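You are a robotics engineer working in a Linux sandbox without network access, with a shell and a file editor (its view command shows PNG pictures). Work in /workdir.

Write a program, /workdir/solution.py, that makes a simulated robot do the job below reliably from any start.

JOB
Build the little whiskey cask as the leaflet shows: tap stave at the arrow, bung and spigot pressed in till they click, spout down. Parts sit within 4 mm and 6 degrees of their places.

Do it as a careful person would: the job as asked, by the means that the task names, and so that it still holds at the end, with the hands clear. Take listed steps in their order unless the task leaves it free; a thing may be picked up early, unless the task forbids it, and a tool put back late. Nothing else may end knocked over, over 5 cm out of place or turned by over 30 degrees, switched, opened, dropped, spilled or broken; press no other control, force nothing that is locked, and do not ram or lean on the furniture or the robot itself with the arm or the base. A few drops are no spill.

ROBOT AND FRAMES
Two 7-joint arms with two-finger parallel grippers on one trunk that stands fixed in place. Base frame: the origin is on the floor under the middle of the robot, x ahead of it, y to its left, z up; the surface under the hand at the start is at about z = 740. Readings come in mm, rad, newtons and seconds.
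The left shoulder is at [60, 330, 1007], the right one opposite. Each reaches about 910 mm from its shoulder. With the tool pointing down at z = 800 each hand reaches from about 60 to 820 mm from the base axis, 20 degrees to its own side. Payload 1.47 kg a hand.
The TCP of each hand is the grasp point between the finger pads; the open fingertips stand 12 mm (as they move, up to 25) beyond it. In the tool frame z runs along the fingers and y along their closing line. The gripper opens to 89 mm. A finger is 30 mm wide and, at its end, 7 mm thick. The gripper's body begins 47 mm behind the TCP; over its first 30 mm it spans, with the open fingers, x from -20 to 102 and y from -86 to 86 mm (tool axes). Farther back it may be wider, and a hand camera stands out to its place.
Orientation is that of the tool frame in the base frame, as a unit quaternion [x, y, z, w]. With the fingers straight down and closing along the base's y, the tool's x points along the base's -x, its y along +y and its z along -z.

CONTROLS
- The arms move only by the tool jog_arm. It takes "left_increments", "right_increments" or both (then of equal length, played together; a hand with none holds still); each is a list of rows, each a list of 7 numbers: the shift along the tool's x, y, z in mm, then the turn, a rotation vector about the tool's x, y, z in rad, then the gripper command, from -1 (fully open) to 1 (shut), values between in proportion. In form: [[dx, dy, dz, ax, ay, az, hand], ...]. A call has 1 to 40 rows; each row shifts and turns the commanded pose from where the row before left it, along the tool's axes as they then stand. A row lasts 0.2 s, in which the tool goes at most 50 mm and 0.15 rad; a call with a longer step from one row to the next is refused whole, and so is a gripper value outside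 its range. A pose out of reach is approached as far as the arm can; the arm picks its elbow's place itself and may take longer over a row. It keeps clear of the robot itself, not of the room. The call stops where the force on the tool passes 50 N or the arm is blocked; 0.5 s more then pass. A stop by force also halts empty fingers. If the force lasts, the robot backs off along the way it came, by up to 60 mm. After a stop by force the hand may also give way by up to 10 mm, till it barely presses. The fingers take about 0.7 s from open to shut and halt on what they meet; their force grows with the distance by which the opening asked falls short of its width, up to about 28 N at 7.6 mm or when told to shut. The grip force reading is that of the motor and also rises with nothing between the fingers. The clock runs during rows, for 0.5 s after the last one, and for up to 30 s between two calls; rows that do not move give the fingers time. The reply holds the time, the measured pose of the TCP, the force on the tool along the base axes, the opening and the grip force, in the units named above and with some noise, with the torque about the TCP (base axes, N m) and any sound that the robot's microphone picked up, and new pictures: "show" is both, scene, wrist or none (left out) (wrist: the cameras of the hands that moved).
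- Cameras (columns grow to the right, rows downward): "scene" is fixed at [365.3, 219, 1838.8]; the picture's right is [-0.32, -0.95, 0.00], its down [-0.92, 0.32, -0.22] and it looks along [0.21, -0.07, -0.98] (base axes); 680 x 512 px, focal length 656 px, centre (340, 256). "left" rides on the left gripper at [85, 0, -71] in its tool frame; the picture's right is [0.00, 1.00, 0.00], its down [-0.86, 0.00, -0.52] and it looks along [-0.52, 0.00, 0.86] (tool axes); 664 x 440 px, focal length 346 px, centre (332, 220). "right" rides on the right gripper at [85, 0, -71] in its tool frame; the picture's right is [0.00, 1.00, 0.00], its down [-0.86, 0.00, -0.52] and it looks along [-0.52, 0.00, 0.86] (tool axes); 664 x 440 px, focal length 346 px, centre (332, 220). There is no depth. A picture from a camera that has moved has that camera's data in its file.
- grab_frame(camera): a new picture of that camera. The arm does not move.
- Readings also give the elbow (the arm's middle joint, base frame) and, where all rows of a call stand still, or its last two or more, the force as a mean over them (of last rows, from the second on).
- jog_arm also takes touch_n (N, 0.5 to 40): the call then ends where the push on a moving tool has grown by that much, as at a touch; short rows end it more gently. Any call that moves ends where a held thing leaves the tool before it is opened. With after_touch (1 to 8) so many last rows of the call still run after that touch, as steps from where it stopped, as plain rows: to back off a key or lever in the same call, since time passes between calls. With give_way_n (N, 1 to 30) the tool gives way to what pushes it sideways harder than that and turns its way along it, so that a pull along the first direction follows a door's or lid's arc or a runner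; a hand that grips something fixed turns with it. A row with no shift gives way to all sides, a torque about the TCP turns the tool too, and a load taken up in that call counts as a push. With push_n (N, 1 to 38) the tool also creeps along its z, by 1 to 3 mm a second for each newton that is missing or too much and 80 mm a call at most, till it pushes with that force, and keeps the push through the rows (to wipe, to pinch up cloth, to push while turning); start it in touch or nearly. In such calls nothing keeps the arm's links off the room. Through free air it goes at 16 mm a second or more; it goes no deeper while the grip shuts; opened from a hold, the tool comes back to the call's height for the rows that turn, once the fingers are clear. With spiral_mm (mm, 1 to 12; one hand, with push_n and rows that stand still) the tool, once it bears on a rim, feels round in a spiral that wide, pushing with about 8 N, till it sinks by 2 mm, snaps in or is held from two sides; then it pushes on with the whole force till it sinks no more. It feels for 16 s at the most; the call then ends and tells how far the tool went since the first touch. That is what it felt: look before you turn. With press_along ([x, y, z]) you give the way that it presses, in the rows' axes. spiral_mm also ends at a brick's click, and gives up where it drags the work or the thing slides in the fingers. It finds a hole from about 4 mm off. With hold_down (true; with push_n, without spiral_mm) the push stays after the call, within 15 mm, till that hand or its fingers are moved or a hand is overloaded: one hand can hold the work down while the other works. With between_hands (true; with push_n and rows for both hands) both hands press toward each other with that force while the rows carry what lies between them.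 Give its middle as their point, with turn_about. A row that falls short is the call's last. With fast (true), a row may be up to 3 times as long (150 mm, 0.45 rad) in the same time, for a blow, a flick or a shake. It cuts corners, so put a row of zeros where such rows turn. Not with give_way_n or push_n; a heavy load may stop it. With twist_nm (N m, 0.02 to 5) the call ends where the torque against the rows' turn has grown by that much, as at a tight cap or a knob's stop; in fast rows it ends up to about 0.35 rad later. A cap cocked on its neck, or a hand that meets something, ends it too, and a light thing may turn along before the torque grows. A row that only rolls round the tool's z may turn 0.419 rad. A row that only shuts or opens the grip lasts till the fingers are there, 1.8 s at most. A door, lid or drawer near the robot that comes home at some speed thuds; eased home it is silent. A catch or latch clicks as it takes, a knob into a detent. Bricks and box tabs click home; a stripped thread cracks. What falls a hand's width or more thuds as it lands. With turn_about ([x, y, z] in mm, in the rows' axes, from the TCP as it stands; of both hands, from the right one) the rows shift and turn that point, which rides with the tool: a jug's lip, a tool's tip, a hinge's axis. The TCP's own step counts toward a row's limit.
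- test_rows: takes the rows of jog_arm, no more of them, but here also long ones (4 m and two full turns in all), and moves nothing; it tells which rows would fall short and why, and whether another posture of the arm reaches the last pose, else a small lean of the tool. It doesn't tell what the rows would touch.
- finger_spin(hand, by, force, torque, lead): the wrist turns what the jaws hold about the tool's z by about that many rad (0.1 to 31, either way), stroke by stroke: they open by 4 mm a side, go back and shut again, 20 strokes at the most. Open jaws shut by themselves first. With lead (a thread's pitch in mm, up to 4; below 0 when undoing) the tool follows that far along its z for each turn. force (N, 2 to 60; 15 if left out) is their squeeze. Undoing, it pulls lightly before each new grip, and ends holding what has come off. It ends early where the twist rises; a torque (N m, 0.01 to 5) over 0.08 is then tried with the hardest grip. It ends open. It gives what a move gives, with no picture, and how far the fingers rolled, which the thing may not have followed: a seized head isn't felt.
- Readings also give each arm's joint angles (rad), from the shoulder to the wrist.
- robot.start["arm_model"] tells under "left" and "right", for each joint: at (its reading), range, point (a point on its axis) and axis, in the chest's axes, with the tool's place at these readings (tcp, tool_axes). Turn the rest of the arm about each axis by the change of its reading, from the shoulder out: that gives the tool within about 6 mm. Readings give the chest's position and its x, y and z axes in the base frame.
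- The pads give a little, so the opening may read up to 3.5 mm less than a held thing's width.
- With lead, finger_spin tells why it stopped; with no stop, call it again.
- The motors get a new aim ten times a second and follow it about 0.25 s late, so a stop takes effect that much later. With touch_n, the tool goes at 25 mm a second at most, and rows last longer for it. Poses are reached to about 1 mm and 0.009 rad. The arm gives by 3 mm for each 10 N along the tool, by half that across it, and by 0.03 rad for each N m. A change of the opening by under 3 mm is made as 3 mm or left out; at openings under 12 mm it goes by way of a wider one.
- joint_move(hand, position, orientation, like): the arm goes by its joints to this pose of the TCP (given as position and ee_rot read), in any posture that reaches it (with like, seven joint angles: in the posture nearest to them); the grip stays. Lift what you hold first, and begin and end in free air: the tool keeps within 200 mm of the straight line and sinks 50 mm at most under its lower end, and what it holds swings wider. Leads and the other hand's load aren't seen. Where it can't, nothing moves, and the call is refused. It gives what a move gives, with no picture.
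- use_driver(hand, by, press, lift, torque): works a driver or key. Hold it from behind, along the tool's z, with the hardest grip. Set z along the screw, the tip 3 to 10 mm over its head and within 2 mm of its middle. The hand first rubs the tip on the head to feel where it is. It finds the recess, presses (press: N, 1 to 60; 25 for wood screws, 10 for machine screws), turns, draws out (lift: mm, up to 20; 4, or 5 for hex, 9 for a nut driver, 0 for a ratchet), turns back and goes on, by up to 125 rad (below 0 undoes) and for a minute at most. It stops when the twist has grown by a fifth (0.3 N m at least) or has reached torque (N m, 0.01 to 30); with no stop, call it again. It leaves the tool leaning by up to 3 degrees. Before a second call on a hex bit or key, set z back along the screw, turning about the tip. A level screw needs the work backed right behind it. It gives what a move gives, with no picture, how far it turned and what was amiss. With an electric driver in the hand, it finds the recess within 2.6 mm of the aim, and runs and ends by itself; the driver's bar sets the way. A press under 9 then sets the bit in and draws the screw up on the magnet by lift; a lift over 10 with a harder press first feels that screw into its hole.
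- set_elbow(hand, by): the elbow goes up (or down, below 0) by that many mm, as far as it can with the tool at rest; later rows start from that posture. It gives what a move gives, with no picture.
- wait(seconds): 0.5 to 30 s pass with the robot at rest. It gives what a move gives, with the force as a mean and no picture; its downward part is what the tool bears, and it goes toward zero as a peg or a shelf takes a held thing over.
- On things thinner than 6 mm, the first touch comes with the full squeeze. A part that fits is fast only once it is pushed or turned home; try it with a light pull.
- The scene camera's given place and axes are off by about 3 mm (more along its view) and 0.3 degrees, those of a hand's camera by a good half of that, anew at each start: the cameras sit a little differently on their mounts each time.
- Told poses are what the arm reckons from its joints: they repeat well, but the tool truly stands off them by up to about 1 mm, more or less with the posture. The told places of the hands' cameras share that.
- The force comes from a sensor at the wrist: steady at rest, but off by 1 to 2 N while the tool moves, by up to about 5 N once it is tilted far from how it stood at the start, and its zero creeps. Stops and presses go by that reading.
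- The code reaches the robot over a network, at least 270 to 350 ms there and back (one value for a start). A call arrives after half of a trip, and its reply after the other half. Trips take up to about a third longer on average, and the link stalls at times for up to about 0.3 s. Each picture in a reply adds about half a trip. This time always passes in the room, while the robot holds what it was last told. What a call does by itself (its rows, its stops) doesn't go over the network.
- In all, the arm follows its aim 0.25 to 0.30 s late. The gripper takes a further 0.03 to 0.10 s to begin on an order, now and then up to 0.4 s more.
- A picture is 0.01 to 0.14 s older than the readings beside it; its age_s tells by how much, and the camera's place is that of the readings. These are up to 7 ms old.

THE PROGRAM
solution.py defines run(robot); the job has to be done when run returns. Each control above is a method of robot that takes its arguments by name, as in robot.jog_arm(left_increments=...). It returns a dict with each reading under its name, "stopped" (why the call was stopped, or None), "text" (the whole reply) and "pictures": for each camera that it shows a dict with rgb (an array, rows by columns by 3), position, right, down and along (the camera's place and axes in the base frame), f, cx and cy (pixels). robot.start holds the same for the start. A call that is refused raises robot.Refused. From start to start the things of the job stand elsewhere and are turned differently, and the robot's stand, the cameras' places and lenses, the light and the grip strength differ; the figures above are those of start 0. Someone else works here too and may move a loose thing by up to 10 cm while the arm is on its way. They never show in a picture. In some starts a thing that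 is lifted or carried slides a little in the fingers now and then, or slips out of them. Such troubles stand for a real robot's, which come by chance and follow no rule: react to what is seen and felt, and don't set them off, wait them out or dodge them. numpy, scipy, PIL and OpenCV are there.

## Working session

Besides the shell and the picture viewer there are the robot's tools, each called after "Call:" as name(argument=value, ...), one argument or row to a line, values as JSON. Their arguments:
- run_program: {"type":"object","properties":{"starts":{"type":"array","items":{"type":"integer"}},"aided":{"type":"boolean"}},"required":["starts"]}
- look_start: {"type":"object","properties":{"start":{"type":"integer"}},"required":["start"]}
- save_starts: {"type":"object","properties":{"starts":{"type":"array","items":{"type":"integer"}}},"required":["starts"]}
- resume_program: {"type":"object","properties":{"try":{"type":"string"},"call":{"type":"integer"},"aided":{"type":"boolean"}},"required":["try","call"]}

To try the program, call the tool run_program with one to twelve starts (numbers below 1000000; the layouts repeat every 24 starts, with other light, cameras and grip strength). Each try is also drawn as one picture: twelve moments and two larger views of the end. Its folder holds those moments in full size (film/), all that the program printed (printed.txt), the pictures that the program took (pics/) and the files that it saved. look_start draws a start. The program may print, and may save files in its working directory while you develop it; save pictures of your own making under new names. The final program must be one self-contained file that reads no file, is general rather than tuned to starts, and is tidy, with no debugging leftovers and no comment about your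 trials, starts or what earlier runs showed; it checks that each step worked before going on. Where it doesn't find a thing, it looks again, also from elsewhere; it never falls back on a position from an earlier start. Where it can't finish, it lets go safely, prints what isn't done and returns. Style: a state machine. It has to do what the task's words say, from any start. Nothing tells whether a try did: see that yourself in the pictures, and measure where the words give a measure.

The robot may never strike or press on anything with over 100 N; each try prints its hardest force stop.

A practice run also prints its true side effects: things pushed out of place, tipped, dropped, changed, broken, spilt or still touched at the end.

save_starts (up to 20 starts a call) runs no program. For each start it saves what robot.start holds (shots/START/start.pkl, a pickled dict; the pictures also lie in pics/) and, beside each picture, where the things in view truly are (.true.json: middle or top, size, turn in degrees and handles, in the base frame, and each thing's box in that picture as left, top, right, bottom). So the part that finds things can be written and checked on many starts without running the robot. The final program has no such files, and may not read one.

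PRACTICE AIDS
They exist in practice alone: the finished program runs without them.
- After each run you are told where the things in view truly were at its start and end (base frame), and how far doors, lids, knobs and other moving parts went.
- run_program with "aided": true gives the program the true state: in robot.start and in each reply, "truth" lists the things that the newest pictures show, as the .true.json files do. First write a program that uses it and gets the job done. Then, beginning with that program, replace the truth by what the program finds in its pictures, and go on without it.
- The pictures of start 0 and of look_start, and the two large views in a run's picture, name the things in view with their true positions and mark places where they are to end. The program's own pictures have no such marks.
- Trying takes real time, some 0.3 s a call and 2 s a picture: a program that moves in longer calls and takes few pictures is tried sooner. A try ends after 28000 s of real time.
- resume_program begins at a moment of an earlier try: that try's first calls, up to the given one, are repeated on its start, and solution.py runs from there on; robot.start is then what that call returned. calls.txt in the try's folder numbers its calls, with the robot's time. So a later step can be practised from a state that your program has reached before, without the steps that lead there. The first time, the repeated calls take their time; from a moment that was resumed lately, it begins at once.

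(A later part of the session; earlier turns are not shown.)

```bash
cd /workdir; cat src/60_grasp.py
```

```text
# ---------------------------------------------------------------- ways to take hold of a thing

TIP_GAP = 1.2
SPAN = 62.0  # between two fingertips that press on a thing to slide it


class Grasp:
    """A way to hold a thing: the tool's pose in the thing's frame, the width it closes to, and what speaks against it.

    From a final grasp the thing can go into its place; from any other it has to be set down and taken anew.
    """

    def __init__(self, t, width, cost, final):
        self.pose, self.width, self.cost, self.final = t, width, cost, final
        self.opening = self.posture = self.above = self.poses = None


class Slide:
    """A way to slide a lying thing to a goal pose under two fingertips."""

    def __init__(self, goal, cost, posture, above, poses):
        self.goal, self.cost, self.posture, self.above, self.poses = goal, cost, posture, above, poses


def pinch(point, across, way, width, cost=0.0, final=False):
    """The two grasps that close along across and reach along way with their fingertips to the point."""
    for sign in (1, -1):
        t = pose(point, frame(way, np.cross(sign * np.asarray(across, float), way)))
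        yield Grasp(backed(t, fingertip(width)), width, cost, final)


def leaning(corner, ahead, lean, width, cost, final):
    """Grasps from above that lean in a level direction, given by the fingertips' lower corner."""
    edge = np.cos(lean) * ahead + np.sin(lean) * Z
    return pinch(corner + 15.6 * edge * (1 if lean >= 0 else -1), np.cross(Z, ahead), np.sin(lean) * ahead - np.cos(lean) * Z,
                 width, cost, final)


def spun(grasps, count):
    return [Grasp(turn(2, 2 * np.pi * k / count) @ g.pose, g.width, g.cost, g.final) for g in grasps for k in range(count)]


def stave_grasps(aside):
    """By the faces of its top, so far aside of its middle, to set it in; by its edges or faces to move it."""
    grasps = [g for depth in (27, 21) for g in pinch((aside, -2.7, 62.5 - depth), Y, -Z, 11.6, (27 - depth) / 8, True)]
    for lean in rad([10, 30, 45, 60, 75, 90, 110, 130, 150]):
        for face, height in itertools.product((1, -1), (-44, -30, -18, -10, -3, 4, 11, 18, 25, 32, 40)):
            way = face * np.sin(lean) * Y - np.cos(lean) * Z
            cost = 1.5 + abs(height) / 80 + 0.8 * np.sin(lean) ** 4
            grasps += pinch((0, 2, height) + way * (12 / max(np.sin(lean), 0.5)), X, way, 44.0 - abs(height) / 14, cost)
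    for lean, height in itertools.product(rad([-130, -80, -50, -25, 0, 25, 50, 80, 130]), (46, 16, -3, -40)):
        way = np.sin(lean) * X - np.cos(lean) * Z
        grasps += pinch((0, -2, height) + way * 10, Y, way, 15.0 - abs(height) / 14, 1.8)
    return grasps


def hoop_grasps(radius):
    """By the wall."""
    return spun([g for lean in rad([0, -8, 8, -15, 15]) for g in
                 leaning(np.array([radius - 2.2, 15.6 * np.cos(lean) * (-1 if lean >= 0 else 1), 2.6 - 5 * abs(lean)]),
                         Y, lean, 4.4, 8 * abs(lean), True)], 16)


def head_grasps():
    """By the knob."""
    return spun([g for lean in rad([0, 12, 24, 36, 48]) for g in
                 leaning(np.array([0, -max(2.3, 15.6 - 26 * lean), 15.6]), Y, lean, 31.8, 1.5 * lean, True)], 12)


def bung_grasps():
    """By the cap, the fingers clear of the shank, to set it in; else across its middle or by its ends."""
    grasps = []
    for lean in rad([0, 15, 30, 45, 60, 75]):
        grasps += leaning(np.array([0, -max(4, 15.6 - 22 * lean), 1.5 - 6 * lean]), Y, lean, 23.4, 1.2 * lean, True)
    for lean in rad([45, 70, 90, 110, 135, 160, 180]):
        way = np.sin(lean) * Y - np.cos(lean) * Z
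        grasps += pinch(6.5 * Z + 9 * way, X, way, 23.4, 1.5)
    return spun(grasps + list(pinch(0.5 * Z + 8 * Y, Z, Y, 29, 1.8)), 24)


def spigot_grasps():
    """By the sides of its body, clear of the shank, to set it in; else by its sides or its ends."""
    grasps = []
    for lean, back in itertools.product(rad([0, 8, 16, 24, 32]), (0, 6, 12)):
        corner = np.array([-3 - back - 31.2 * np.cos(lean), 0, -6.4])
        grasps += leaning(corner, X, lean, 15.6, back / 10 + lean, True)
    for lean in rad(np.arange(0, 360, 22.5)):
        ways = np.sin(lean) * X - np.cos(lean) * Z, np.sin(lean) * Y - np.cos(lean) * Z
        grasps += pinch(-13.5 * X + 6 * ways[0], Y, ways[0], 15.6, 1.5)
        grasps += pinch(-4.8 * X + 6 * ways[1], X, ways[1], 44.4, 2.5)
    return grasps


@functools.cache
def grasps_of(kind, aside=0.0):
    makers = {"stave": lambda: stave_grasps(aside), "hoop": lambda: hoop_grasps(kind.box[1, 0]),
              "head": head_grasps, "bung": bung_grasps, "spigot": spigot_grasps}
    return makers[kind.family]()


def squared(kind, t):
    """A tool's pose in a round thing's frame, spun so that it closes along the thing's x."""
    return turn(2, -bearing(t[:3, 1])) @ t if kind.round else t


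def bite(kind, grasp):
    """The grasp centred on what lies between its pads, with the poorness of that hold added to its cost; or None."""
    points, tip = apply(inv(grasp.pose), kind.skin), fingertip(grasp.width)
    points = points[(np.abs(points[:, 0]) < 16.5) & (np.abs(points[:, 1]) < grasp.width / 2 + 7)
                    & (points[:, 2] < tip + 0.7) & (points[:, 2] > tip - 39)]
    sure = points[(np.abs(points[:, 0]) < 14.5) & (points[:, 2] < tip - 2.2)]
    if len(sure) < 10:
        return None
    low, high = sure[:, 1].min(), sure[:, 1].max()
    give = 1.5 if kind.family == "hoop" else 0.45
    patches = [sure[np.abs(sure[:, 1] - side) < give][:, ::2] for side in (low, high)]
    spread = min(norm(np.ptp(patch, axis=0)) for patch in patches)
    depth = min(tip - patch[:, 1].min() for patch in patches)
    askew = norm(np.maximum(0, np.maximum(patches[0].min(0) - patches[1].max(0), patches[1].min(0) - patches[0].max(0))))
    snag = np.ptp(points[:, 1]) - (high - low)  # by how much wider it is just at the pads' edges
    if snag > 3 or askew > 2 or not -7 < high - low - grasp.width < 3:
        return None
    cost = grasp.cost + 6 / (spread + 2) + 0.2 * max(0, 7 - depth) + max(0, snag - give)
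    return Grasp(grasp.pose @ pose(Y * (low + high) / 2), high - low, cost, grasp.final)


def fitted_in(thing, grasp, room):
    """The grasp drawn back as far as the fingers need, with the widest opening that has room; or None."""
    best, steepness = None, max(0.4, -(thing.pose @ grasp.pose)[2, 2])
    for play in (16, 9, 5):
        g, opening = grasp.pose, min(WIDE, grasp.width + play)
        for _ in range(5):
            gap = room.fingers(thing.pose @ g, opening, grasp.width - 2)
            if gap > TIP_GAP - 0.1:
                break
            g = backed(g, max((TIP_GAP - gap) / steepness, 1.5 * (gap < 0.5)))
        held = bite(thing.kind, Grasp(g, grasp.width, grasp.cost + 0.15 * grasp.final * apart(g, grasp.pose)[0], grasp.final))
        if held is None:
            continue
        tool, held.opening = thing.pose @ held.pose, min(WIDE, held.width + play)
        beside = min(room.fingers(backed(tool, by), held.opening) for by in (3, 20, 45))
        if room.fingers(tool, held.opening, held.width - 2) > 0.6 and beside > 0.8:
            held.cost += 2.5 / min(beside, 3.5) + 4 / play
            if best is None or held.cost < best.cost:
                best = held
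            if beside > 3:
                break
    return best


def way_out(thing, room, tool):
    """The direction in which the thing lifts free of its neighbours, or None."""
    near = apply(inv(thing.pose), room.patch(thing.middle, thing.kind.size / 2 + 15, fine=True).T)
    low, high = thing.kind.box + (2.0 if thing.kind.size < 100 else 4.0) * np.array([[1], [-1]])
    if thing.kind.family == "stave":
        high[1] = 0.5
    near = near[~((near > low) & (near < high)).all(1)]
    ways = [Z, -tool[:3, 2], thing.pose[:3, 2] * np.sign(thing.pose[2, 2])]
    for way in ways[::-1] if thing.tilt < 0.3 else ways:
        swept = near - np.arange(3, 40, 3)[:, None, None] * (way @ thing.pose[:3, :3])
        if way[2] > 0.4 and ((swept > low) & (swept < high)).all(2).any(0).sum() < 3:
            return way
    return None


def with_moves(arm, thing, grasp, room):
    """Adds the moves in and out to a fitted grasp; gives whether the arm can make them."""
    tool, kind = thing.pose @ grasp.pose, thing.kind
    gap = min(room.body(backed(tool, by), grasp.opening) for by in (0, 35, 70))
    own = min(box_distance(body_boxes(grasp.width), grasp.pose, kind.dots.T, 5) - 3,
              box_distance(finger_boxes(grasp.opening), grasp.pose, kind.skin.T, 2))
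    way = way_out(thing, room, tool) if gap > 1.5 and own > 0.3 else None
    if way is None:
        return False
    grasp.above, free = backed(tool, 75), shifted(tool, 25 * way)
    inward = unit((arm.chain.shoulder - tool[:3, 3]) * (1, 1, 0))
    for rise, back in ((50, 0), (50, 15), (90, 0), (90, 30), (130, 0), (130, 40), (50, 0)):
        grasp.poses = [tool, free, shifted(free, rise * Z + back * inward)]
        if room.load(grasp.poses[2], Thing(kind, inv(grasp.pose))) > 20 and arm.chain.slack(grasp.poses[2]) > 8:
            break
    gap = min(gap, *(room.body(t, grasp.width) for t in line(tool, grasp.poses[2], 35)))
    grasp.posture, cost = arm.posture(room, grasp.above, grasp.poses) if gap > 1.5 else (None, np.inf)
    grasp.cost += cost + 4 / np.clip(gap, 1.5, 12) - 0.33
    return grasp.posture is not None


def best_grasp(arm, thing, grasps, room, finish, ceiling=np.inf):
    """The cheapest grasp that the arm can take, counting what finish says it costs to go on from it; or None."""
    tools = thing.pose @ np.array([grasp.pose for grasp in grasps])
    possible = (tools[:, 2, 2] < -0.25) & (arm.chain.slack(tools @ pose(-3 * Z)) > 0)
    queue = [(grasps[k].cost + 1.2 + arm.shuns(tools[k]), k, 0, grasps[k]) for k in np.flatnonzero(possible)]
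    heapq.heapify(queue)
    while queue and queue[0][0] < ceiling:
        _, k, stage, grasp = heapq.heappop(queue)
        if stage == 0:
            grasp = fitted_in(thing, grasp, room) if room.body(backed(tools[k], 12), grasp.width + 5, 5) > 0 else None
            if grasp is None:
                continue
            grasp.cost += arm.shuns(tools[k])
        elif stage == 1:
            if not with_moves(arm, thing, grasp, room):
                continue
        elif stage == 2:
            grasp.cost += finish(grasp)
        else:
            return grasp
        heapq.heappush(queue, (grasp.cost, k, stage + 1, grasp))
    return None


def propped_by(thing, others):
    """Whether the thing would stay as it is with only the bench and these others to rest on."""
    skin = thing.skin[::2]
    touching = skin[:, 2] < TABLE + 2.5
    for other in others:
        if norm(other.middle - thing.middle) < (other.kind.size + thing.kind.size) / 2:
            touching |= other.kind.tree.query(apply(inv(other.pose), skin), distance_upper_bound=2.8)[0] < 2.8
    toward = (skin[touching] - thing.middle)[:, :2] @ ring(1, 0, 12)[:, :2].T
    return touching.any() and toward.max(0).min() > -1.5


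# ---------------------------------------------------------------- sliding a thing to where it can be taken

def slid(thing, angle, shift, share=1.0):
    """The motion that turns a thing about its upright middle and shifts it."""
    return pose(thing.middle + share * shift) @ turn(2, share * angle) @ pose(-thing.middle)


def press_points(thing, shift):
    """Pairs of points on top of a lying thing for two fingertips, with a cost for each pair."""
    if thing.kind.family == "stave":
        across = unit(np.cross(thing.pose[:3, 2], Z))
        pairs = [(apply(thing.pose, np.outer((middle - SPAN / 2, middle + SPAN / 2), Z)) - 7 * across * (across @ unit(shift)),
                  abs(middle) / 25) for middle in (0, -22, 22)]
    else:
        radius = thing.kind.box[1, 0] - (1.2 if thing.kind.family == "hoop" else 10)
        pairs = [(thing.middle + radius * heading(angle + np.arcsin(SPAN / 2 / radius) * np.array([-1, 1])), 0)
                 for angle in np.arange(8) * np.pi / 4]
    skin = thing.skin
    for points, cost in pairs:
        points[:, 2] = [skin[norm((skin - point)[:, :2]) < 3, 2].max(initial=0) for point in points]
        if abs(points[0, 2] - points[1, 2]) < 0.4 * SPAN and points[:, 2].min() > TABLE:
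            yield points, cost


def slide_moves(arm, thing, angle, shift, room):
    """The handiest Slide that turns and shifts the thing so, or None."""
    count = int(max(norm(shift) / 3, abs(angle) / 0.055)) + 1
    motions = np.array([slid(thing, angle, shift, k / count) for k in range(count + 1)])
    options, best = [], None
    for (a, b), cost in press_points(thing, shift):
        along = unit(b - a)
        aside = unit(np.cross(along, Z))
        for lean, sign in itertools.product(rad([-52, -36, -20, 20, 36, 52]), (1, -1)):
            way = np.sin(lean) * aside + np.cos(lean) * np.cross(along, aside)
            r = frame(way, np.cross(sign * along, way))
            tool = pose((a + b) / 2, r) @ pose((15.5 * np.sign(r[2, 0]), 0, -fingertip(SPAN - 7)))
            options.append((cost + abs(abs(lean) - 0.5) + arm.shuns(tool), motions @ tool))
    for cost, poses in sorted(options, key=lambda option: option[0]):
        if (best is None or cost < best.cost) and arm.chain.slack(poses).min() > 4:
            some = list(poses[np.unique(np.linspace(0, count, 5).astype(int))])
            above, away = (shifted(backed(t, 45), 35 * Z) for t in (poses[0], poses[-1]))
            if all(room.fingers(t, SPAN - 7) > 2 and room.body(t, SPAN - 7) > 6 for t in [above, *some, away]):
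                q, extra = arm.posture(room, above, some + [away])
                if q is not None and (best is None or cost + extra < best.cost):
                    best = Slide(motions[-1] @ thing.pose, cost + extra, q, above, list(poses))
    return best


def best_slide(arm, thing, grasps, room, plan):
    """A slide after which plan finds a grasp; failing that, one that brings the thing nearer; or None."""
    dots, options = thing.dots, []
    sunk = np.maximum(room.buried(dots), 0)
    tips = np.array([apply(g.pose, grid((-12, 12), (-g.width / 2 - 8, g.width / 2 + 8), [fingertip(g.width) - 7])) for g in grasps])
    held, costs = np.array([g.pose for g in grasps]), np.array([g.cost for g in grasps])
    shifts = [np.zeros(3)] + [length * way for length in (14, 35, 70, 110) for way in ring(1, 0, 12) @ about(2, bearing(thing.pose[:3, 2])).T]
    for angle, shift in itertools.product(rad([0, -30, 30, -55, 55]), shifts):
        path = [apply(slid(thing, angle, shift, share), dots) for share in np.linspace(0.1, 1, 10)]
        buried = room.buried(np.array(path))
        if (angle or shift.any()) and ((buried > np.maximum(2.5, sunk.max() + 1)).sum(1) <= 2).all():
            goal = slid(thing, angle, shift) @ thing.pose
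            tools = goal @ held
            fine = (arm.chain.slack(tools) > 12) & (tools[:, 2, 2] < -0.55) & (room.buried(apply(goal, tips)).max(1) < 0)
            nearer = norm((thing.middle - arm.chain.shoulder)[:2]) - norm((thing.middle + shift - arm.chain.shoulder)[:2])
            cost = costs[fine].min() + 6 / np.sqrt(fine.sum()) if fine.any() else 20 - nearer / 10
            options.append((cost + abs(angle) + norm(shift) / 70, angle, shift, nearer))
    fallback, tries = None, 0
    for _, angle, shift, nearer in sorted(options, key=lambda option: option[0])[:60]:
        slide = slide_moves(arm, thing, angle, shift, room)
        if slide is not None:
            if tries < 10 and plan(Thing(thing.kind, slide.goal)) is not None:
                return slide
            tries += 1
            fallback = slide if fallback is None and nearer > 25 else fallback
            if tries >= 10 and fallback is not None:
                break
    return fallback
```

```bash
cd /workdir; cat src/70_bench.py src/75_plan.py
```

```text
# ---------------------------------------------------------------- what is known of the bench

# Camera places and the points that they look at, to see all of the bench from two sides at least.
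SURVEY = {"right": [((400, -250), (440, -210)), ((580, -280), (600, -230)), ((720, -200), (770, -180)),
                    ((620, -40), (660, -60)), ((430, -50), (460, -80))],
          "left": [((390, 170), (440, 190)), ((570, 130), (590, 170)), ((740, 180), (770, 200)),
                   ((770, 450), (800, 430)), ((570, 490), (590, 430)), ((390, 460), (450, 410))]}
BENCH_LOW, BENCH_HIGH = np.array([240, -460, TABLE]), np.array([1020, 680, TABLE])
PARTS = {"head": 1, "iron hoop": 1, "copper hoop": 1, "brass hoop": 1, "spigot": 1, "bung": 1, "oak stave": 8}

# The leaflet's steps, and each part's place in the stand's frame.
STEPS = ["tap stave"] + ["oak stave"] * 7 + ["iron hoop", "copper hoop", "brass hoop", "head", "bung", "spigot"]
HEAD_STEP, BUNG_STEP, SPIGOT_STEP = 11, 12, 13
PLACES = [turn(2, (k - 2) * np.pi / 4) @ pose((0, APOTHEM + 9.1, GROOVE_FLOOR + 62.5)) for k in range(8)]
PLACES += [pose((GROOVE_FLOOR + height) * Z) for height in (69.3, 89.8, 111, 117, 145.3)] + [pose((62.6, 0, 66), HALF_TURN)]
STAVE_TOPS, HEAD_TOP = GROOVE_FLOOR + 125, 28.3
CASK = Shape(*(apply(place, stave_rings()) for place in PLACES[:8]))
NEARBY = (1, 1, 1, 0.015, 0.015, 0.015)


def sheet(rings, spacing=12.0):
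    return surface_points(Shape(rings, spacing=1e3).quads, spacing)


class Bench:
    """The things on the bench, and the looking that keeps that knowledge fresh."""

    def __init__(self, robot):
        reading = dict(robot.start)
        self.left, self.right = Arm(robot, "left", reading), Arm(robot, "right", reading)
        self.left.other, self.right.other = self.right, self.left
        self.fixed = {}  # stand, rack, holder and leaflet by name
        self.loose = []
        self.built = {}  # the parts of the cask by their steps
        # Until the bench has been seen, all the room that things could take up is out of bounds.
        self.bounds = sheet([block((200, 1100), (-650, 750), [TABLE])[0], block((200, 1100), (-650, 750), [885])[0]])
        self.bounds = np.r_[self.bounds, sheet([block((780, 1100), (-650, 750), [TABLE])[0], block((930, 1100), (-650, 750), [1010])[0]])]
        self.side = 0.0  # how far to the right the job's things reach
        self.strays = np.zeros((0, 3))  # oak that no stave accounts for

    @property
    def things(self):
        return [*self.fixed.values(), *self.loose, *self.built.values()]

    @property
    def stand(self):
        return self.fixed["stand"].pose

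    def place(self, step):
        return self.stand @ PLACES[step]

    def misplaced(self, step, thing):
        """How far a part is from a step's place, in mm and rad."""
        place = self.place(step)
        if thing.kind.round:
            place = pose(place[:3, 3], frame(place[:3, 2], thing.pose[:3, 0]))
        return np.array(apart(thing.pose, place))

    def all_of(self, name):
        return [thing for thing in self.loose if name in (thing.kind.name, thing.kind.family)]

    def room(self, arm, without=(), extra=(), alone=False, bounded=True):
        """What the arm has to keep clear of: things, bounds, the trunk and, unless alone, the other arm."""
        points, things = [self.bounds[:len(self.bounds) * bounded], self.strays], [*self.things, *extra]
        centres, radii = grid([-20], [0], np.arange(700, 1150, 80)), np.full(6, 150)
        if not alone:
            other = arm.other
            points.append(apply(other.tool, surface_points(box_quads(other.boxes()), 7)))
            things += [other.load] if other.held else []
            more = other.chain.balls(other.q)
            centres, radii = np.r_[centres, more[0]], np.r_[radii, more[1] + 10]
        return Room([thing for thing in things if thing not in without], np.concatenate(points), (centres, radii))

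    def screens(self, *shown):
        """The surfaces that may hide those things: all others, and what the hands hold."""
        return quads_of([thing for thing in self.things if thing not in shown] + [arm.load for arm in (self.left, self.right) if arm.held])

    # ------------------------------------------------------------ getting about

    def park(self, arm):
        """Out of the other arm's way, high over its own side of the bench."""
        if abs(arm.tool[1, 3]) < 380 or arm.tool[2, 3] < 980:
            room = self.room(arm)
            q, _ = arm.posture(room, pose((420, 430 * np.sign(arm.chain.shoulder[1]), 1030), frame(0.3 * X - Z, X)), near=0)
            if q is not None:
                arm.travel(room, q)

    def go(self, arm, q, onward=()):
        """To a posture; the other arm makes way for that and for the onward tool poses."""
        postures = [q]
        for t in [step for a, b in zip([arm.chain.tool(q), *onward], onward) for step in line(a, b)]:
            postures += [posture for posture in [arm.chain.follow(postures[-1], t)] if posture is not None]
        if arm.crowded(postures + list(np.linspace(arm.q, q, 6)[1:])):
            self.park(arm.other)
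        arm.travel(self.room(arm), q)

    def look(self, arm, target, eyes, without=()):
        """A view of the target from the handiest of the eyes, or None where there is none."""
        room = self.room(arm)
        q = arm.viewpoint(room, self.room(arm, without, alone=True, bounded=False), np.asarray(target, float), eyes)
        if q is None:
            return None
        arm.travel(room, q)
        if not arm.held and arm.width < WIDE - 4:
            arm.grip(WIDE)
        return arm.snap()

    def side_view(self, arm, thing, away_from=()):
        """A close view of a thing from a side that differs from those of the given eyes."""
        eyes = []
        for angle, (rise, distance) in itertools.product(np.arange(8) * np.pi / 4, ((1.15, 215), (0.85, 230), (1.05, 290))):
            way = np.cos(rise) * heading(angle) + np.sin(rise) * Z
            likeness = max((way @ unit(eye - thing.middle) for eye in away_from), default=0)
            eyes.append((thing.middle + way * distance, 8 * max(0, likeness - 0.7) + (distance - 215) / 100))
        return self.look(arm, thing.middle, eyes, [thing])

    # ------------------------------------------------------------ surveying

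    def sweep(self, arm, shift):
        self.park(arm.other)
        views = []
        for place, aim in SURVEY[arm.side]:
            eye = np.r_[np.add(place, shift), 1110]
            inward = unit((arm.chain.shoulder - eye) * (1, 1, 0))
            views.append(self.look(arm, np.r_[aim, TABLE], [(eye + inward * by, by / 30) for by in (0, 25, 50, 90)], self.things))
        return [v for v in views if v]

    def search(self, name, views, most=1, least=0.5, height=135):
        return find(KINDS[name], views, BENCH_LOW, BENCH_HIGH + height * Z, self.things, most, least)

    def forget_moved(self, views):
        """Drops from its lists what the views no longer show in its place."""
        if "stand" in self.fixed:
            stand = self.fixed["stand"]
            seen = refined(stand.kind, stand.pose, views, self.screens(stand))
            if seen.score < 0.3:
                seen = next(iter(find(stand.kind, views, BENCH_LOW, BENCH_HIGH + 45 * Z, (), 1, 0.2)), seen)
            if seen.score > 0.2 and np.dot(apart(seen.pose, stand.pose), (1, 60)) > 2.5:
                self.move_stand(seen.pose)
        self.fixed = {name: thing for name, thing in self.fixed.items() if name == "stand" or self.recheck(thing, views)}
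        self.loose = [thing for thing in self.loose if self.recheck(thing, views, 0.5)]
        self.built = {step: thing for step, thing in self.built.items() if self.recheck(thing, views, 0.3)}

    def find_fixed(self, views):
        for name, height in (("stand", 45), ("rack", 10), ("holder", 8), ("leaflet", 135)):
            if name not in self.fixed:
                self.fixed.update({name: thing for thing in self.search(name, views, least=0.22, height=height)})

    def find_loose(self, views):
        """Looks for the parts that are neither built in nor known; gives the names of those still missing."""
        missing, tall = [], 135 + 55 * bool(self.built)
        for name, count in PARTS.items():
            kind = KINDS[name]
            count -= sum(thing.kind is kind or thing.kind.family == kind.family == "stave" for thing in self.things)
            if count > 0:
                least, height = (0.5, tall) if kind.family == "stave" else (0.38, tall if self.built else 60)
                found = self.search(name, views, count, least, height)
                self.loose += found
                missing += [name] * (count - len(found))
        if not any(thing.kind.name == "tap stave" for thing in self.things):
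            self.tell_tap_stave(views)
        hull = Hull(KINDS["oak stave"], views, BENCH_LOW, BENCH_HIGH + tall * Z, self.things) if "oak stave" in missing else None
        self.strays = np.zeros((0, 3)) if hull is None else hull.solid_points()
        return missing

    def tell_tap_stave(self, views):
        """The tap stave is the one with brass where the boss would be."""
        shares = []
        for stave in self.all_of("stave"):
            points = apply(stave.pose @ BOSS, ring(8.3, 0.5, 10))
            facing = [v for v in views if unit(apply(inv(stave.pose @ BOSS), v.eye))[2] > 0.2]
            uv = [v.project(points[~v.hidden(points, self.screens(stave))]) for v in facing]
            seen = sum(sample(v.open, u).sum() for v, u in zip(facing, uv))
            brass = sum(sample(v.open - v.misfit(BOSS_BRASS), u).sum() for v, u in zip(facing, uv))
            shares.append((brass / (seen + 3), stave))
        share, stave = max(shares, key=lambda pair: pair[0], default=(0, None))
        if share > 0.3:
            stave.kind = KINDS["tap stave"]

    def set_bounds(self):
        """The wall behind the leaflet, the leaflet's props, and the neighbouring kit to the right of the parts."""
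        leaflet = self.fixed["leaflet"].pose
        foot, wall = leaflet[0, 3] - 100, leaflet[0, 3] + 105
        side = self.side = min(self.side, *(thing.dots[:, 1].min() - 32 for thing in self.things))
        self.bounds = np.concatenate([
            apply(leaflet, sheet([block((-94, 96), (-210, 210), [0])[0], block((55, 60), (-210, 210), [260])[0]], 7)),
            grid([wall], np.arange(-650, 750, 12), np.arange(TABLE, 1350, 12)),
            sheet(block((500, wall), (side - 350, side), (TABLE, 862))),
            sheet([block((foot, wall), (side - 450, side - 60), [TABLE])[0], block((foot + 150, wall), (side - 450, side - 60), [1005])[0]])])

    def set_up_camera(self, arm, views):
        """Calibrates the hand's camera on the stand, seen with the hand turned three ways; gives the stand's pose."""
        self.park(arm.other)
        stand, room = self.fixed["stand"], self.room(arm)
        out = (stand.pose[:3, 3] - arm.chain.shoulder) * (1, 1, 0)
        middle = stand.pose[:3, 3] - unit(out) * max(0, norm(out) - 650)
        views = list(views)
        for angle in (-1.6, 0, 1.6):
            for height in (150, 190, 230):
                q, _ = arm.posture(room, pose(middle + height * Z, frame(-Z, heading(bearing(out) + angle))))
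                if q is not None and room.whole(arm.chain, q, WIDE, None) > 15:
                    arm.travel(room, q)
                    views.append(arm.snap())
                    break
        t, arm.mount = calibrate(STAND, stand.pose, views, arm.mount, self.screens(stand), tool=inv(arm.camera))
        return t

    # ------------------------------------------------------------ keeping track

    def refit(self, thing, views, least=0.45):
        """Moves a thing to where the views show it, if they bear it out nearby; the last view has to agree."""
        screens = self.screens(thing)
        new = settled(thing.kind, thing.pose, views, screens) if thing in self.loose else refined(thing.kind, thing.pose, views, screens)
        shown = views[-1].shown_edges(thing.kind.shape, new.pose, screens)
        agreed = views[-1].agreement(thing.kind.shape, new.pose, shown) + 5 > 0.7 * least * shown[1].sum()
        if new.score > least and agreed:
            thing.pose, thing.score = new.pose, new.score
        return new.score > least and agreed

    def recheck(self, thing, views, least=0.22):
        """Whether the views leave a thing where it was; its pose follows what they show of a small shift."""
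        screens, core = self.screens(thing), thing.core
        shown = sum(sample(v.open, v.project(core[~v.hidden(core, screens)])).sum() for v in views) / len(core)
        if shown < 0.9:
            return True
        new = refined(thing.kind, thing.pose, views, screens, np.minimum(NEARBY, thing.kind.slack).tolist())
        if new.score > max(0.45, 0.8 * thing.score):
            thing.pose = new.pose
        return new.score > least

    def move_stand(self, t):
        motion = t @ inv(self.stand)
        for thing in (self.fixed["stand"], *self.built.values()):
            thing.pose = motion @ thing.pose

    def watch(self, arm):
        """Has the arm's camera watch the stand from its own side, and follows the stand if that has shifted."""
        stand, sign, posted = self.fixed["stand"], np.sign(arm.chain.shoulder[1]), arm.post is not None
        eyes = [(stand.pose[:3, 3] + heading(sign * angle) * out + 0.58 * out * Z, abs(angle - 1.95) + (out - 345) / 60)
                for angle in (1.95, 1.7, 2.2, 1.45) for out in (345, 420)]
        view = arm.snap() if posted else self.look(arm, stand.pose[:3, 3] + (-45, -20 * sign, 120), eyes, self.things)
        if view is None:
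            raise Trouble(f"the {arm.side} camera has no place to watch from")
        screens = self.screens(stand)
        seen = refined(stand.kind, stand.pose, [view], screens)
        if seen.score < 0.2:
            raise Trouble("the stand isn't where it was")
        if np.dot(apart(seen.pose, stand.pose), (1, 60)) > (1.5 if posted else 5):
            self.move_stand(seen.pose)
        if not posted:
            arm.post = calibrate(STAND, stand.pose, [view], arm.mount, screens, PINNED)[1]

    def check_load(self, arm, views):
        """Measures how the held thing sits between the fingers."""
        arm.check_hold()
        kind, tool = arm.held.kind, arm.tool
        screens, pads = quads_of(self.things), pose(Z * (fingertip(arm.width) - 12))
        best = refined(kind, arm.load.pose, views, screens, IN_HAND, tool[:3, :3], 0.55)
        for angle, slide in itertools.product((0, 0.1, -0.1, 0.22, -0.22, 0.4, -0.4), (0, 6)):
            if best.score < 0.6 and (angle or slide):
                t = shifted(tool @ pads @ turn(1, angle) @ inv(pads) @ arm.held.pose, -slide * Z)
                thing = refined(kind, t, views, screens, IN_HAND, tool[:3, :3], 0.55)
                best = thing if thing.score > best.score + 0.03 else best
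        if best.score < 0.38:
            raise Trouble(f"the {kind.name} can't be made out in the hand")
        arm.held = Thing(kind, inv(tool) @ best.pose, best.score)


# ---------------------------------------------------------------- deciding what to take, how, and where to put it

# How a thing may be set down to be taken anew: its turn about x, and what speaks against that.
STANCES = {"stave": [(0, 0), (np.pi / 2, 4), (-np.pi / 2, 4)], "bung": [(np.pi / 2, 2), (-np.pi / 2, 2)],
           "hoop": [(0, 3)], "head": [(0, 3)]}
SPINS = [turn(2, k * np.pi / 6) for k in range(12)]
# Where the spigot rests upright with its spout in a hole: in the holder's ring, or at either end of a socket of the rack.
SEATS = {"holder": [pose((0, -28, 29.6)) @ spin @ pose(19.4 * X) for spin in SPINS],
         "rack": [pose((x, y, 29)) @ spin @ pose(30.7 * X) for x, y in SOCKETS for spin in SPINS[3::6]]}


class Planner(Bench):
    """Plans on what is known of the bench, and moves nothing."""

    @property
    def due(self):
        """The leaflet's first step that is still to do, or None."""
        return next((step for step in range(len(STEPS)) if step not in self.built), None)

    def usual_arm(self, kind):
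        return self.right if kind.family in ("hoop", "head") else self.left

    def ways_in(self, step, tool):
        """The ways into a step's place with the tool so on the part: a cost, and the part's poses from free air on."""
        place, family = self.place(step), KINDS[STEPS[step]].family
        if family == "stave":
            # Leaning in on the way down, about its foot, it takes less of the arm's reach.
            low, foot = place @ pose((0, 7, 22)), pose(-62.5 * Z)
            return [(2 * lean, [low @ pose((0, 55 * lean, 128)) @ foot @ turn(0, lean) @ inv(foot), low, place]) for lean in (0, 0.14, 0.28)]
        if family == "spigot":
            return [(0, [place @ pose(start) for start in ((-45, 0, 25), (-24, 0, 0), (0, 0, 0))])]
        # The fingertips have to stay above the staves, or the head's knob.
        tips = apply(tool, grid((-15.6, 15.6), (-9, 9), [fingertip(10)]))[:, 2].min()
        floor = STAVE_TOPS - PLACES[step][2, 3] if family == "hoop" else 0
        end = shifted(place, max(0, floor + 1.5 - tips) * Z)
        return [(0, [shifted(end @ spin, 35 * Z), end @ spin]) for spin in SPINS]

    def free_spots(self, arm, thing):
        """Places on the bench near the arm that will need the thing, with their cost and the room round them."""
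        points = thinned(np.concatenate([self.strays] + [other.dots for other in self.things if other is not thing]), 7)
        usual = self.usual_arm(thing.kind)
        home = np.array([410, np.sign(usual.chain.shoulder[1]) * (270 if arm is usual else 90)])
        places = grid(np.arange(340, 620, 20), np.arange(-380, 540, 20))
        gaps = np.minimum(cKDTree(points[:, :2]).query(places)[0], norm(places - self.stand[:2, 3]) - 90)
        tall = points[points[:, 2] > TABLE + 55, :2]
        wide = np.minimum(gaps, cKDTree(tall).query(places)[0] - 45) if len(tall) else gaps
        costs = norm(places - home) / 200 + 25 / np.clip(wide, 1, 90) + 1e3 * (wide < 36)
        spots = []
        for k in np.argsort(costs):
            if costs[k] < 3 and len(spots) < 6 and all(norm(places[k] - place) > 55 for place, _, _ in spots):
                spots.append((places[k], costs[k], gaps[k]))
        return spots

    def seats(self, spigot):
        """Some free seats from which the spigot can be taken to its place."""
        arm, seats = self.usual_arm(spigot.kind), []
        every = [base.pose @ seat for name, base in self.fixed.items() for seat in SEATS.get(name, [])]
        for seat in sorted(every, key=lambda t: -min(arm.chain.slack(t @ turn(0, np.pi)), 120) - norm((t - self.stand)[:2, 3]) / 3):
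            free = all(norm(other.dots - seat[:3, 3]).min() > 45 for other in self.loose if other is not spigot)
            if free and len(seats) < 5 and sum(apart(seat, other)[1] < 0.7 for other in seats) < 2:
                seats += [seat] * bool(self.grasp_for(arm, Thing(spigot.kind, seat), self.room(arm, [spigot], alone=True), True, [], 7))
        return seats

    def ways_down(self, arm, thing):
        """The same for setting a thing down where it can be taken anew."""
        if thing.kind.family == "spigot":
            return [(2, [shifted(seat, 45 * Z), seat]) for seat in self.seats(thing)]
        ways = []
        for (place, cost, gap), (angle, extra) in itertools.product(self.free_spots(arm, thing), STANCES[thing.kind.family]):
            corners = apply(turn(0, angle), thing.kind.shape.corners)
            if gap > norm(corners[:, :2]).max() + 10 and not (angle and thing.laid):
                goals = [pose(np.r_[place, TABLE - corners[:, 2].min()]) @ spin @ turn(0, angle) for spin in SPINS]
                ways += [(cost + extra, [shifted(goal, 45 * Z), goal]) for goal in goals]
        return ways

    def best_way(self, arm, room, tool, width, ways):
        """The cheapest of the ways that the arm can go with the tool so on its load: cost, first posture and poses."""
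        best = np.inf, None, None
        for extra, poses in sorted(ways, key=lambda way: way[0]):
            tools = [t @ tool for t in poses] + [backed(poses[-1] @ tool, 50)]
            if extra + 0.3 < best[0] and tools[-1][2, 2] < -0.2 and arm.chain.slack(np.array(tools)).min() > 2:
                gap = min(room.body(t, width + 12, 14) for t in tools)
                if gap > 2 and room.fingers(tools[-2], width + 12, width, 1) > -1.5:
                    q, cost = arm.posture(room, tools[0], tools[1:], near=0.05)
                    best = min(best, (cost + extra + 4 / gap - 0.33, q, poses), key=lambda option: option[0])
        return best

    def at_hand(self, thing):
        """Whether setting the thing down anew could bring nothing."""
        arm = self.usual_arm(thing.kind)
        upright = thing.tilt < 0.06 and abs(thing.skin[:, 2].min() - TABLE) < 3
        return upright and norm((thing.middle - arm.chain.shoulder)[:2]) < 520 and norm((thing.middle - self.stand[:3, 3])[:2]) > 140

    def grasp_for(self, arm, thing, room, due, down, ceiling):
        """The best grasp to put a thing in its place, if it is due, or else to set it down by one of those ways."""
        step, kind = self.due, thing.kind
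        aside = -2.0 if kind.family == "stave" and (step - 1) % 8 in self.built and (step + 1) % 8 not in self.built else 0.0

        def finish(grasp):
            tool, cost = squared(kind, grasp.pose), np.inf
            if grasp.final and due:
                cost = self.best_way(arm, room, tool, grasp.width, self.ways_in(step, tool))[0]
            grasp.final = cost < np.inf
            return cost if grasp.final else self.best_way(arm, room, tool, grasp.width, down)[0]

        return best_grasp(arm, thing, [g for g in grasps_of(kind, aside) if down or g.final and due], room, finish, ceiling)

    def plan_grasp(self, arm, thing, due, ceiling=np.inf):
        down = [] if self.at_hand(thing) else self.ways_down(arm, thing)
        return self.grasp_for(arm, thing, self.room(arm, [thing], alone=True), due, down, ceiling)

    def plan_poke(self, arm, point, way, alone):
        """The posture 30 mm short of pushing the shut fingertips on a point along a direction, and the tool's pose there."""
        room, best = self.room(arm, alone=alone), (np.inf, None, None)
        for lean, spin, roll in itertools.product(rad([0, 14, 28, 42, 56]), SPINS, SPINS[::3]):
            r = frame(way, Z + 0.01 * X) @ (spin @ turn(1, lean) @ roll)[:3, :3]
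            tool = pose(point, r) @ pose(-np.sign((way @ r).round(2)) * (14.6, 6, fingertip(0)))
            start = shifted(tool, -30 * way)
            if 3 * lean + 0.3 < best[0] and r[2, 2] < -0.3 and min(room.body(t, 0) for t in (tool, start)) > 12:
                q, cost = arm.posture(room, start, [shifted(tool, 15 * way)], near=0.05)
                best = min(best, (cost + 3 * lean, q, tool), key=lambda option: option[0])
        if best[1] is None:
            raise Trouble(f"the {arm.side} hand can't get at the cask")
        return best[1:]

    def plan_slide(self, arm, thing, due, ceiling=np.inf):
        """The best slide after which the thing can be taken."""
        def grasp_after(moved):
            kept, thing.pose = thing.pose, moved.pose
            grasp = self.plan_grasp(arm, thing, due)
            thing.pose = kept
            return grasp

        lying = abs(thing.pose[2, 2]) < 0.4 if thing.kind.family == "stave" else thing.tilt < 0.3
        if thing.kind.size < 100 or not lying or ceiling < np.inf:
            return None
        return best_slide(arm, thing, grasps_of(thing.kind), self.room(arm, [thing], alone=True), grasp_after)

    def hemmed_in(self):
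        """The loose things that could no longer be taken once the cask stands."""
        cask = [Thing(KINDS[STEPS[step]], self.place(step)) for step in range(8)]
        return [thing for thing in self.loose if thing.kind.name != "tap stave" and thing.kind.family != "spigot"
                and norm((thing.middle - self.stand[:3, 3])[:2]) < 230
                and not any(best_grasp(arm, thing, grasps_of(thing.kind), self.room(arm, [thing], cask, alone=True), lambda grasp: 0, 9)
                            for arm in (self.usual_arm(thing.kind), self.usual_arm(thing.kind).other))]

    def candidates(self):
        """Rounds of (planner, thing, whether it is due) to try in turn, till one of a round has a plan."""
        wanted, staves = self.all_of(STEPS[self.due]), self.all_of("stave")
        leaning = [stave for stave in staves if not propped_by(stave, self.fixed.values())
                   and propped_by(stave, [t for t in self.things if t is not stave])]
        leaners = {stave: [other for other in leaning if other is not stave and norm(other.middle - stave.middle) < 130
                           and not propped_by(other, [t for t in self.things if t not in (stave, other)])] for stave in staves}
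        free = [thing for thing in wanted if not leaners.get(thing)]
        upon = [other for thing in wanted for other in leaners.get(thing, []) if other not in wanted]
        near = [other for other in self.loose if other not in wanted and any(norm(other.middle - t.middle) < 150 for t in wanted)]
        rounds = [(self.plan_grasp, self.hemmed_in() if not self.built else []), (self.plan_grasp, free), (self.plan_grasp, upon),
                  (self.plan_grasp, [thing for thing in wanted if thing not in free]), (self.plan_slide, wanted),
                  (self.plan_grasp, near), (self.plan_slide, near)]
        return [[(planner, thing, thing in wanted) for thing in things] for planner, things in rounds]

    def next_move(self):
        """The arm, the thing, its planner and the plan for what comes next; or None."""
        for options in self.candidates():
            for usual in (True, False):
                best = None
                for planner, thing, due in sorted(options, key=lambda option: option[1].tilt):
                    arm = self.usual_arm(thing.kind) if usual else self.usual_arm(thing.kind).other
                    plan = functools.partial(planner, arm, thing, due)
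                    action = plan(best[3].cost if best else np.inf)
                    best = (arm, thing, plan, action) if action else best
                if best:
                    return best
        return None
```

```bash
cd /workdir; cat src/80_job.py
```

```text
# ---------------------------------------------------------------- the job

SURVEY_SHIFTS = [(0, 0), (-45, 40), (35, -45), (-40, -45), (30, 50)]


class Job(Planner):
    """The state machine: each state is a method that gives the name of the next."""

    def __init__(self, robot):
        super().__init__(robot)
        self.hand, self.thing, self.plan, self.action = self.left, None, None, None
        self.surveys, self.calibrated = 0, False
        self.moves = self.troubles = 0  # since the last part went in
        self.home = set()  # the steps whose parts are pressed in

    def step(self, state):
        try:
            return getattr(self, state)()
        except Trouble as trouble:
            print(f"{state}: {trouble}")
            self.troubles += 1
            return "recover" if self.troubles < 9 else "give_up"

    def onward(self):
        if any(step in self.built and step not in self.home for step in (BUNG_STEP, SPIGOT_STEP)):
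            return "press_home"
        return "inspect" if self.due is None else "choose"

    def build_in(self, step, thing):
        self.built[step] = thing
        self.moves = self.troubles = 0
        return self.onward()

    # ------------------------------------------------------------ finding and taking

    def survey(self):
        """Looks over the whole bench, each time from other places."""
        shift = SURVEY_SHIFTS[self.surveys % len(SURVEY_SHIFTS)]
        self.surveys += 1
        views = {arm: self.sweep(arm, shift) for arm in (self.right, self.left)}
        both = views[self.left] + views[self.right]
        self.forget_moved(both)
        self.find_fixed(both)
        if "stand" not in self.fixed or "leaflet" not in self.fixed:
            raise Trouble("the stand or the leaflet isn't in sight")
        self.find_loose(both)
        self.set_bounds()
        if not self.calibrated:
            self.move_stand(self.set_up_camera(self.left, views[self.left]))
            self.set_up_camera(self.right, views[self.right])
            self.calibrated = True
            for thing in self.things:
                if thing is not self.fixed["stand"]:
                    self.refit(thing, views[self.left if thing.middle[1] > 0 else self.right], 0.2)
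        for thing, step in itertools.product(list(self.loose), range(len(STEPS))):
            if STEPS[step] == thing.kind.name and step not in self.built and (self.misplaced(step, thing) < (4, 0.1)).all():
                self.loose.remove(thing)
                self.built[step] = thing
        return self.onward()

    def choose(self):
        self.moves += 1
        if self.moves > 20:
            return "give_up"
        move = self.next_move()
        if move is None:
            raise Trouble(f"no {STEPS[self.due]} can be taken")
        self.hand, self.thing, self.plan, self.action = move
        return "approach"

    def approach(self):
        """Looks at the thing from the side and from over it, and plans anew on what shows."""
        arm, thing = self.hand, self.thing
        if arm.crowded([self.action.posture]):
            self.park(arm.other)
        views = [v for v in [self.side_view(arm, thing, [(self.action.above @ CAMERA)[:3, 3]])] if v]
        for look in range(3):
            self.go(arm, self.action.posture, [self.action.poses[0], self.action.poses[-1]])
            views.append(arm.snap())
            if not self.refit(thing, views):
                self.loose.remove(thing)
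                raise Trouble(f"the {thing.kind.name} isn't where it was")
            for other in [*self.loose, *self.fixed.values()] * (look == 0):
                if other not in (thing, self.fixed["stand"]) and norm(other.middle - thing.middle) < 190 and not self.recheck(other, views):
                    raise Trouble(f"the {other.kind.name} isn't where it was")
            self.action = self.plan()
            if self.action is None:
                return "choose"
            if np.dot(apart(arm.tool, self.action.above), (1, 100)) < 25:
                break
        else:
            self.go(arm, self.action.posture, [self.action.poses[0], self.action.poses[-1]])
        return "take" if isinstance(self.action, Grasp) else "slide"

    def take(self):
        arm, thing, grasp = self.hand, self.thing, self.action
        tool, free, lifted = grasp.poses
        arm.failures.append(tool)
        arm.opening = grasp.opening
        arm.move(grasp.above, stride=10)
        arm.grip(grasp.opening)
        arm.move(backed(tool, 36), stride=20, exact=True)
        if arm.feel(tool, stride=5) > 2.5:
            raise Trouble(f"the fingers met something on the way to the {thing.kind.name}")
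        arm.grip(0)
        if not -4.5 < arm.width - grasp.width < 2.5:
            arm.grip(grasp.opening)
            raise Trouble(f"the {thing.kind.name} isn't between the fingers as it should be")
        self.loose.remove(thing)
        arm.held, arm.held_width = Thing(thing.kind, inv(squared(thing.kind, grasp.pose))), grasp.width
        arm.trail = [lifted]
        stopped = arm.jog(line(arm.aim, free, 7) + line(free, lifted, 25))
        if stopped:
            arm.held = None
            arm.grip(grasp.opening)
            arm.trail = [backed(arm.tool, 60)]
            raise Trouble(f"the {thing.kind.name} doesn't lift: {stopped}")
        arm.failures.pop()
        return "set_" + thing.kind.family if grasp.final else "set_down"

    def slide(self):
        """Presses two fingertips on the thing and draws it along."""
        arm, thing, slide = self.hand, self.thing, self.action
        arm.opening = SPAN - 7
        arm.move(slide.above, stride=10)
        arm.grip(SPAN - 7)
        arm.move(shifted(slide.poses[0], 9 * Z), stride=15, exact=True)
        arm.failures.append(slide.poses[0])
        if not 0.5 < arm.feel(shifted(slide.poses[0], -7 * Z), touch=3, stride=1.5) < 13:
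            raise Trouble(f"the fingertips don't meet the {thing.kind.name} as they should")
        first = arm.aim
        arm.press(-Z, 5, [t @ inv(slide.poses[0]) @ first for t in slide.poses[1:]])
        thing.pose = shifted(arm.tool @ inv(first) @ thing.pose, 0)
        arm.trail = [shifted(backed(arm.tool, 45), 35 * Z), shifted(arm.tool, 12 * Z)]
        arm.retreat()
        views = [arm.snap()]
        views += [v for v in [self.side_view(arm, thing, [views[0].eye])] if v]
        if not self.refit(thing, views):
            self.loose.remove(thing)
            raise Trouble(f"the {thing.kind.name} didn't slide as it should")
        return "choose"

    # ------------------------------------------------------------ setting parts in

    def both_views(self):
        return [self.hand.other.snap(), self.hand.snap()]

    def carry(self, ways):
        """Brings the load to the start of the best of the ways, under the other hand's eye; gives that way's poses."""
        arm, tool = self.hand, inv(self.hand.held.pose)
        if arm.other.post is not None:
            self.watch(arm.other)
        stand = self.stand
        _, q, poses = self.best_way(arm, self.room(arm, alone=True), tool, arm.held_width, ways(tool))
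        if q is None:
            raise Trouble(f"there is no way on with the {arm.held.kind.name} as it is held")
        self.go(arm, q, [t @ tool for t in poses[1:]])
        if arm.other.post is None:
            self.watch(arm.other)
        if self.stand is not stand:
            raise Trouble("the stand has moved")
        return poses

    def sighted(self, shape, t, views, shown, slack=(2, 2, 1, 1e-3, 1e-3, 0.01)):
        """The motion that takes a shape from its pose to where the views show it, if they do."""
        seen, share, total = fit(shape, t, views, slack, screens=self.screens(*shown))
        return seen @ inv(t) if share > 0.3 and total > 15 else SAME

    def hold_at(self, t, stride=20.0):
        self.hand.move(t @ inv(self.hand.held.pose), stride, exact=True)

    def feel_to(self, t, touch=5.0, stride=3.0):
        return self.hand.feel(t @ inv(self.hand.held.pose), touch, stride)

    def work_in(self, t, enough, width=3):
        """Feels the load toward a pose; where it catches more than enough short of that, feels round for the way in."""
        arm, way = self.hand, unit((t - self.hand.load.pose)[:3, 3])
        if self.feel_to(t, touch=5, stride=2) > enough:
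            arm.press(way, 9, spiral_mm=width)
        if (t - arm.load.pose)[:3, 3] @ way > enough:
            raise Trouble(f"the {arm.held.kind.name} doesn't go in")

    def poke(self, arm, point, way):
        """Sets the shut fingertips of an empty hand against a point of the cask."""
        arm.grip(0)
        q, tool = self.plan_poke(arm, point, way, alone=not arm.other.held)
        if arm.other.held:
            arm.travel(self.room(arm), q)
        else:
            self.go(arm, q, [tool])
        arm.move(shifted(tool, -7 * way), stride=10, exact=True)
        if not 0.5 < arm.feel(shifted(tool, 7 * way), touch=3, stride=1.5) < 13:
            raise Trouble(f"the {arm.side} fingertips don't meet the cask as they should")

    def hold_cask(self, arm):
        self.poke(arm, apply(self.built[BUNG_STEP].pose, 15 * Z), -Z)
        for force in (12, 22, 32):
            arm.press(-Z, force, hold_down=True)

    def let_go(self, play, back=50):
        """Opens the fingers by play and draws the hand back; gives the thing as it was left."""
        arm, thing = self.hand, self.hand.load
        arm.held = None
        arm.grip(arm.held_width + play)
        arm.trail = [backed(arm.aim, back)]
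        arm.retreat()
        return thing

    def set_down(self):
        """Sets the load on the bench, to be taken anew."""
        arm = self.hand
        goal = self.carry(lambda tool: self.ways_down(arm, arm.load))[-1]
        for height in (8, 3):
            self.check_load(arm, self.both_views())
            self.hold_at(shifted(goal, height * Z))
        self.feel_to(shifted(goal, -0.8 * Z), touch=3, stride=1)
        thing = self.let_go(20 if arm.held.kind.size > 100 else 10)
        thing.laid = thing.tilt > 1
        self.loose.append(thing)
        if not self.refit(thing, self.both_views()):
            self.loose.remove(thing)
            raise Trouble(f"the {thing.kind.name} didn't stay as it was set down")
        return "choose"

    def set_stave(self):
        """Down beside its neighbours, in toward the middle just over the rim, and down into the groove."""
        arm, step = self.hand, self.due
        start, low, slot = self.carry(functools.partial(self.ways_in, step))
        self.check_load(arm, self.both_views())
        self.hold_at(start)
        if self.feel_to(low, stride=5) > 3:
            raise Trouble("the stave met something on its way down")
        views = self.both_views()
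        self.check_load(arm, views)
        slot = self.sighted(STAND, self.stand, views[1:], [self.fixed["stand"]]) @ slot
        self.hold_at(slot @ pose((0, 5, 21)), stride=3)
        self.feel_to(slot @ pose((0, 0.5, 20.5)), touch=6, stride=1.5)
        self.work_in(slot @ pose(-1.2 * Z), 4, width=2)
        return self.confirm(step, self.let_go(10))

    def confirm(self, step, thing, limits=(3.5, 0.09)):
        """Checks by eye that the part sits in its place."""
        self.built[step] = thing
        if not self.refit(thing, self.both_views(), 0.3) or (self.misplaced(step, thing) > limits).any():
            del self.built[step]
            raise Trouble(f"the {thing.kind.name} isn't in its place")
        return self.build_in(step, thing)

    def centre_over(self, end, height, shape, t, shown):
        """Brings the load to a height over its end pose, going by how both cameras see it and its target."""
        for _ in range(2):
            views = self.both_views()
            self.check_load(self.hand, views)
            goal = self.sighted(shape, t, views, shown) @ end
            self.hold_at(shifted(goal, height * Z), stride=10)
        return goal

    def set_hoop(self):
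        """Level and centred over the staves; from there it slides down to its ledge."""
        step, staves = self.due, [self.built[k] for k in range(8)]
        end = self.carry(functools.partial(self.ways_in, step))[-1]
        end = self.centre_over(end, 7, CASK, self.stand, staves)
        if self.feel_to(end, touch=3, stride=1.5) > 3:
            raise Trouble("the hoop doesn't go over the staves")
        hoop = self.let_go(16)
        hoop.pose = self.place(step)
        return self.confirm(step, hoop)

    def set_head(self):
        staves = [self.built[k] for k in range(8)]
        end = self.carry(functools.partial(self.ways_in, HEAD_STEP))[-1]
        end = self.centre_over(end, 14, CASK, self.stand, staves)
        self.work_in(shifted(end, -1.5 * Z), 4.5)
        return self.confirm(HEAD_STEP, self.let_go(16))

    def set_bung(self):
        """Stands the bung in the head's hole; it is pressed home afterwards."""
        head = self.built[HEAD_STEP]
        end = self.carry(functools.partial(self.ways_in, BUNG_STEP))[-1]
        rise = (end - self.place(BUNG_STEP))[2, 3]
        end = pose(apply(head.pose, (HEAD_TOP + rise) * Z), end[:3, :3])
        end = self.centre_over(end, 19 - rise, HEAD, head.pose, [head])
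        self.hand.clicked = False
        self.work_in(end, 9.5 - rise)
        self.home |= {BUNG_STEP} if self.hand.clicked else set()
        return self.confirm(BUNG_STEP, self.let_go(12), (10, 0.2))

    def set_spigot(self):
        """Pushes the spigot into the tap stave's boss, while the other hand holds the cask down."""
        arm = self.hand
        end = self.carry(functools.partial(self.ways_in, SPIGOT_STEP))[-1]
        for _ in range(2):
            views = self.both_views()
            self.check_load(arm, views)
            goal = self.sighted(TAP_STAVE, self.place(0), views, [self.built[0]]) @ end
            self.hold_at(goal @ pose(-22 * X), stride=10)
        arm.clicked = False
        self.work_in(goal, 12)
        self.hold_cask(arm.other)
        self.home |= {SPIGOT_STEP} if arm.shove(goal[:3, 0], 28) else set()
        spigot = self.let_go(10)
        arm.other.retreat()
        self.watch(arm.other)
        return self.confirm(SPIGOT_STEP, spigot, (13, 0.2))

    def press_home(self):
        """Pushes the bung or the spigot with the fingertips till it clicks."""
        step = min({BUNG_STEP, SPIGOT_STEP} - self.home)
        arm, part = self.hand, self.built[step]
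        point, way = (15 * Z, -Z) if step == BUNG_STEP else (-27 * X, self.place(step)[:3, 0])
        arm.clicked = False
        self.poke(arm, apply(part.pose, point), way)
        if step == SPIGOT_STEP:
            self.hold_cask(arm.other)
        clicked = arm.shove(way, 28)
        arm.retreat()
        arm.other.retreat()
        if not clicked:
            raise Trouble(f"the {part.kind.name} doesn't click")
        self.home.add(step)
        part.pose = shifted(part.pose, way * (way @ (self.place(step) - part.pose)[:3, 3]))
        return self.onward()

    def inspect(self):
        return "done"

    # ------------------------------------------------------------ when something goes wrong

    def recover(self):
        """Back into free air; then once more with what is held, or on with a new look at the bench."""
        for arm in (self.left, self.right):
            arm.held = arm.held if arm.holds else None
            arm.retreat()
        if not self.hand.held:
            return "survey"
        if self.troubles < 3 and self.action.final:
            return "set_" + self.hand.held.kind.family
        return "set_down" if self.troubles % 2 else "unload"

    def unload(self):
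        """Lowers the load on a free spot till it touches, however it is held, and lets go."""
        arm = self.hand
        room = self.room(arm, alone=True)
        for place, _, _ in sorted(self.free_spots(arm, arm.load), key=lambda spot: -min(spot[2], 90)):
            for spin in SPINS:
                tool = pose(np.r_[place, TABLE + arm.held.kind.size + 45], spin[:3, :3] @ frame(-Z, X))
                low = shifted(tool, -(arm.held.kind.size + 18) * Z)
                q, _ = arm.posture(room, tool, [low])
                if q is not None and room.body(low, WIDE) > 8:
                    self.go(arm, q, [low])
                    arm.feel(low, touch=3, stride=5)
                    self.let_go(20)
                    return "survey"
        raise Trouble(f"there is no place to put the {arm.held.kind.name}")

    def give_up(self):
        for way_out_of_it in (self.recover, lambda: self.hand.held and self.unload(), lambda: self.park(self.hand)):
            try:
                way_out_of_it()
            except Trouble as trouble:
                print(trouble)
        left = [name for step, name in enumerate(STEPS) if step not in self.built or step >= BUNG_STEP and step not in self.home]
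        print("Not done:", ", ".join(left) or "the last check")
        return "done"


def run(robot):
    job, state = Job(robot), "survey"
    while state != "done":
        state = job.step(state)
```

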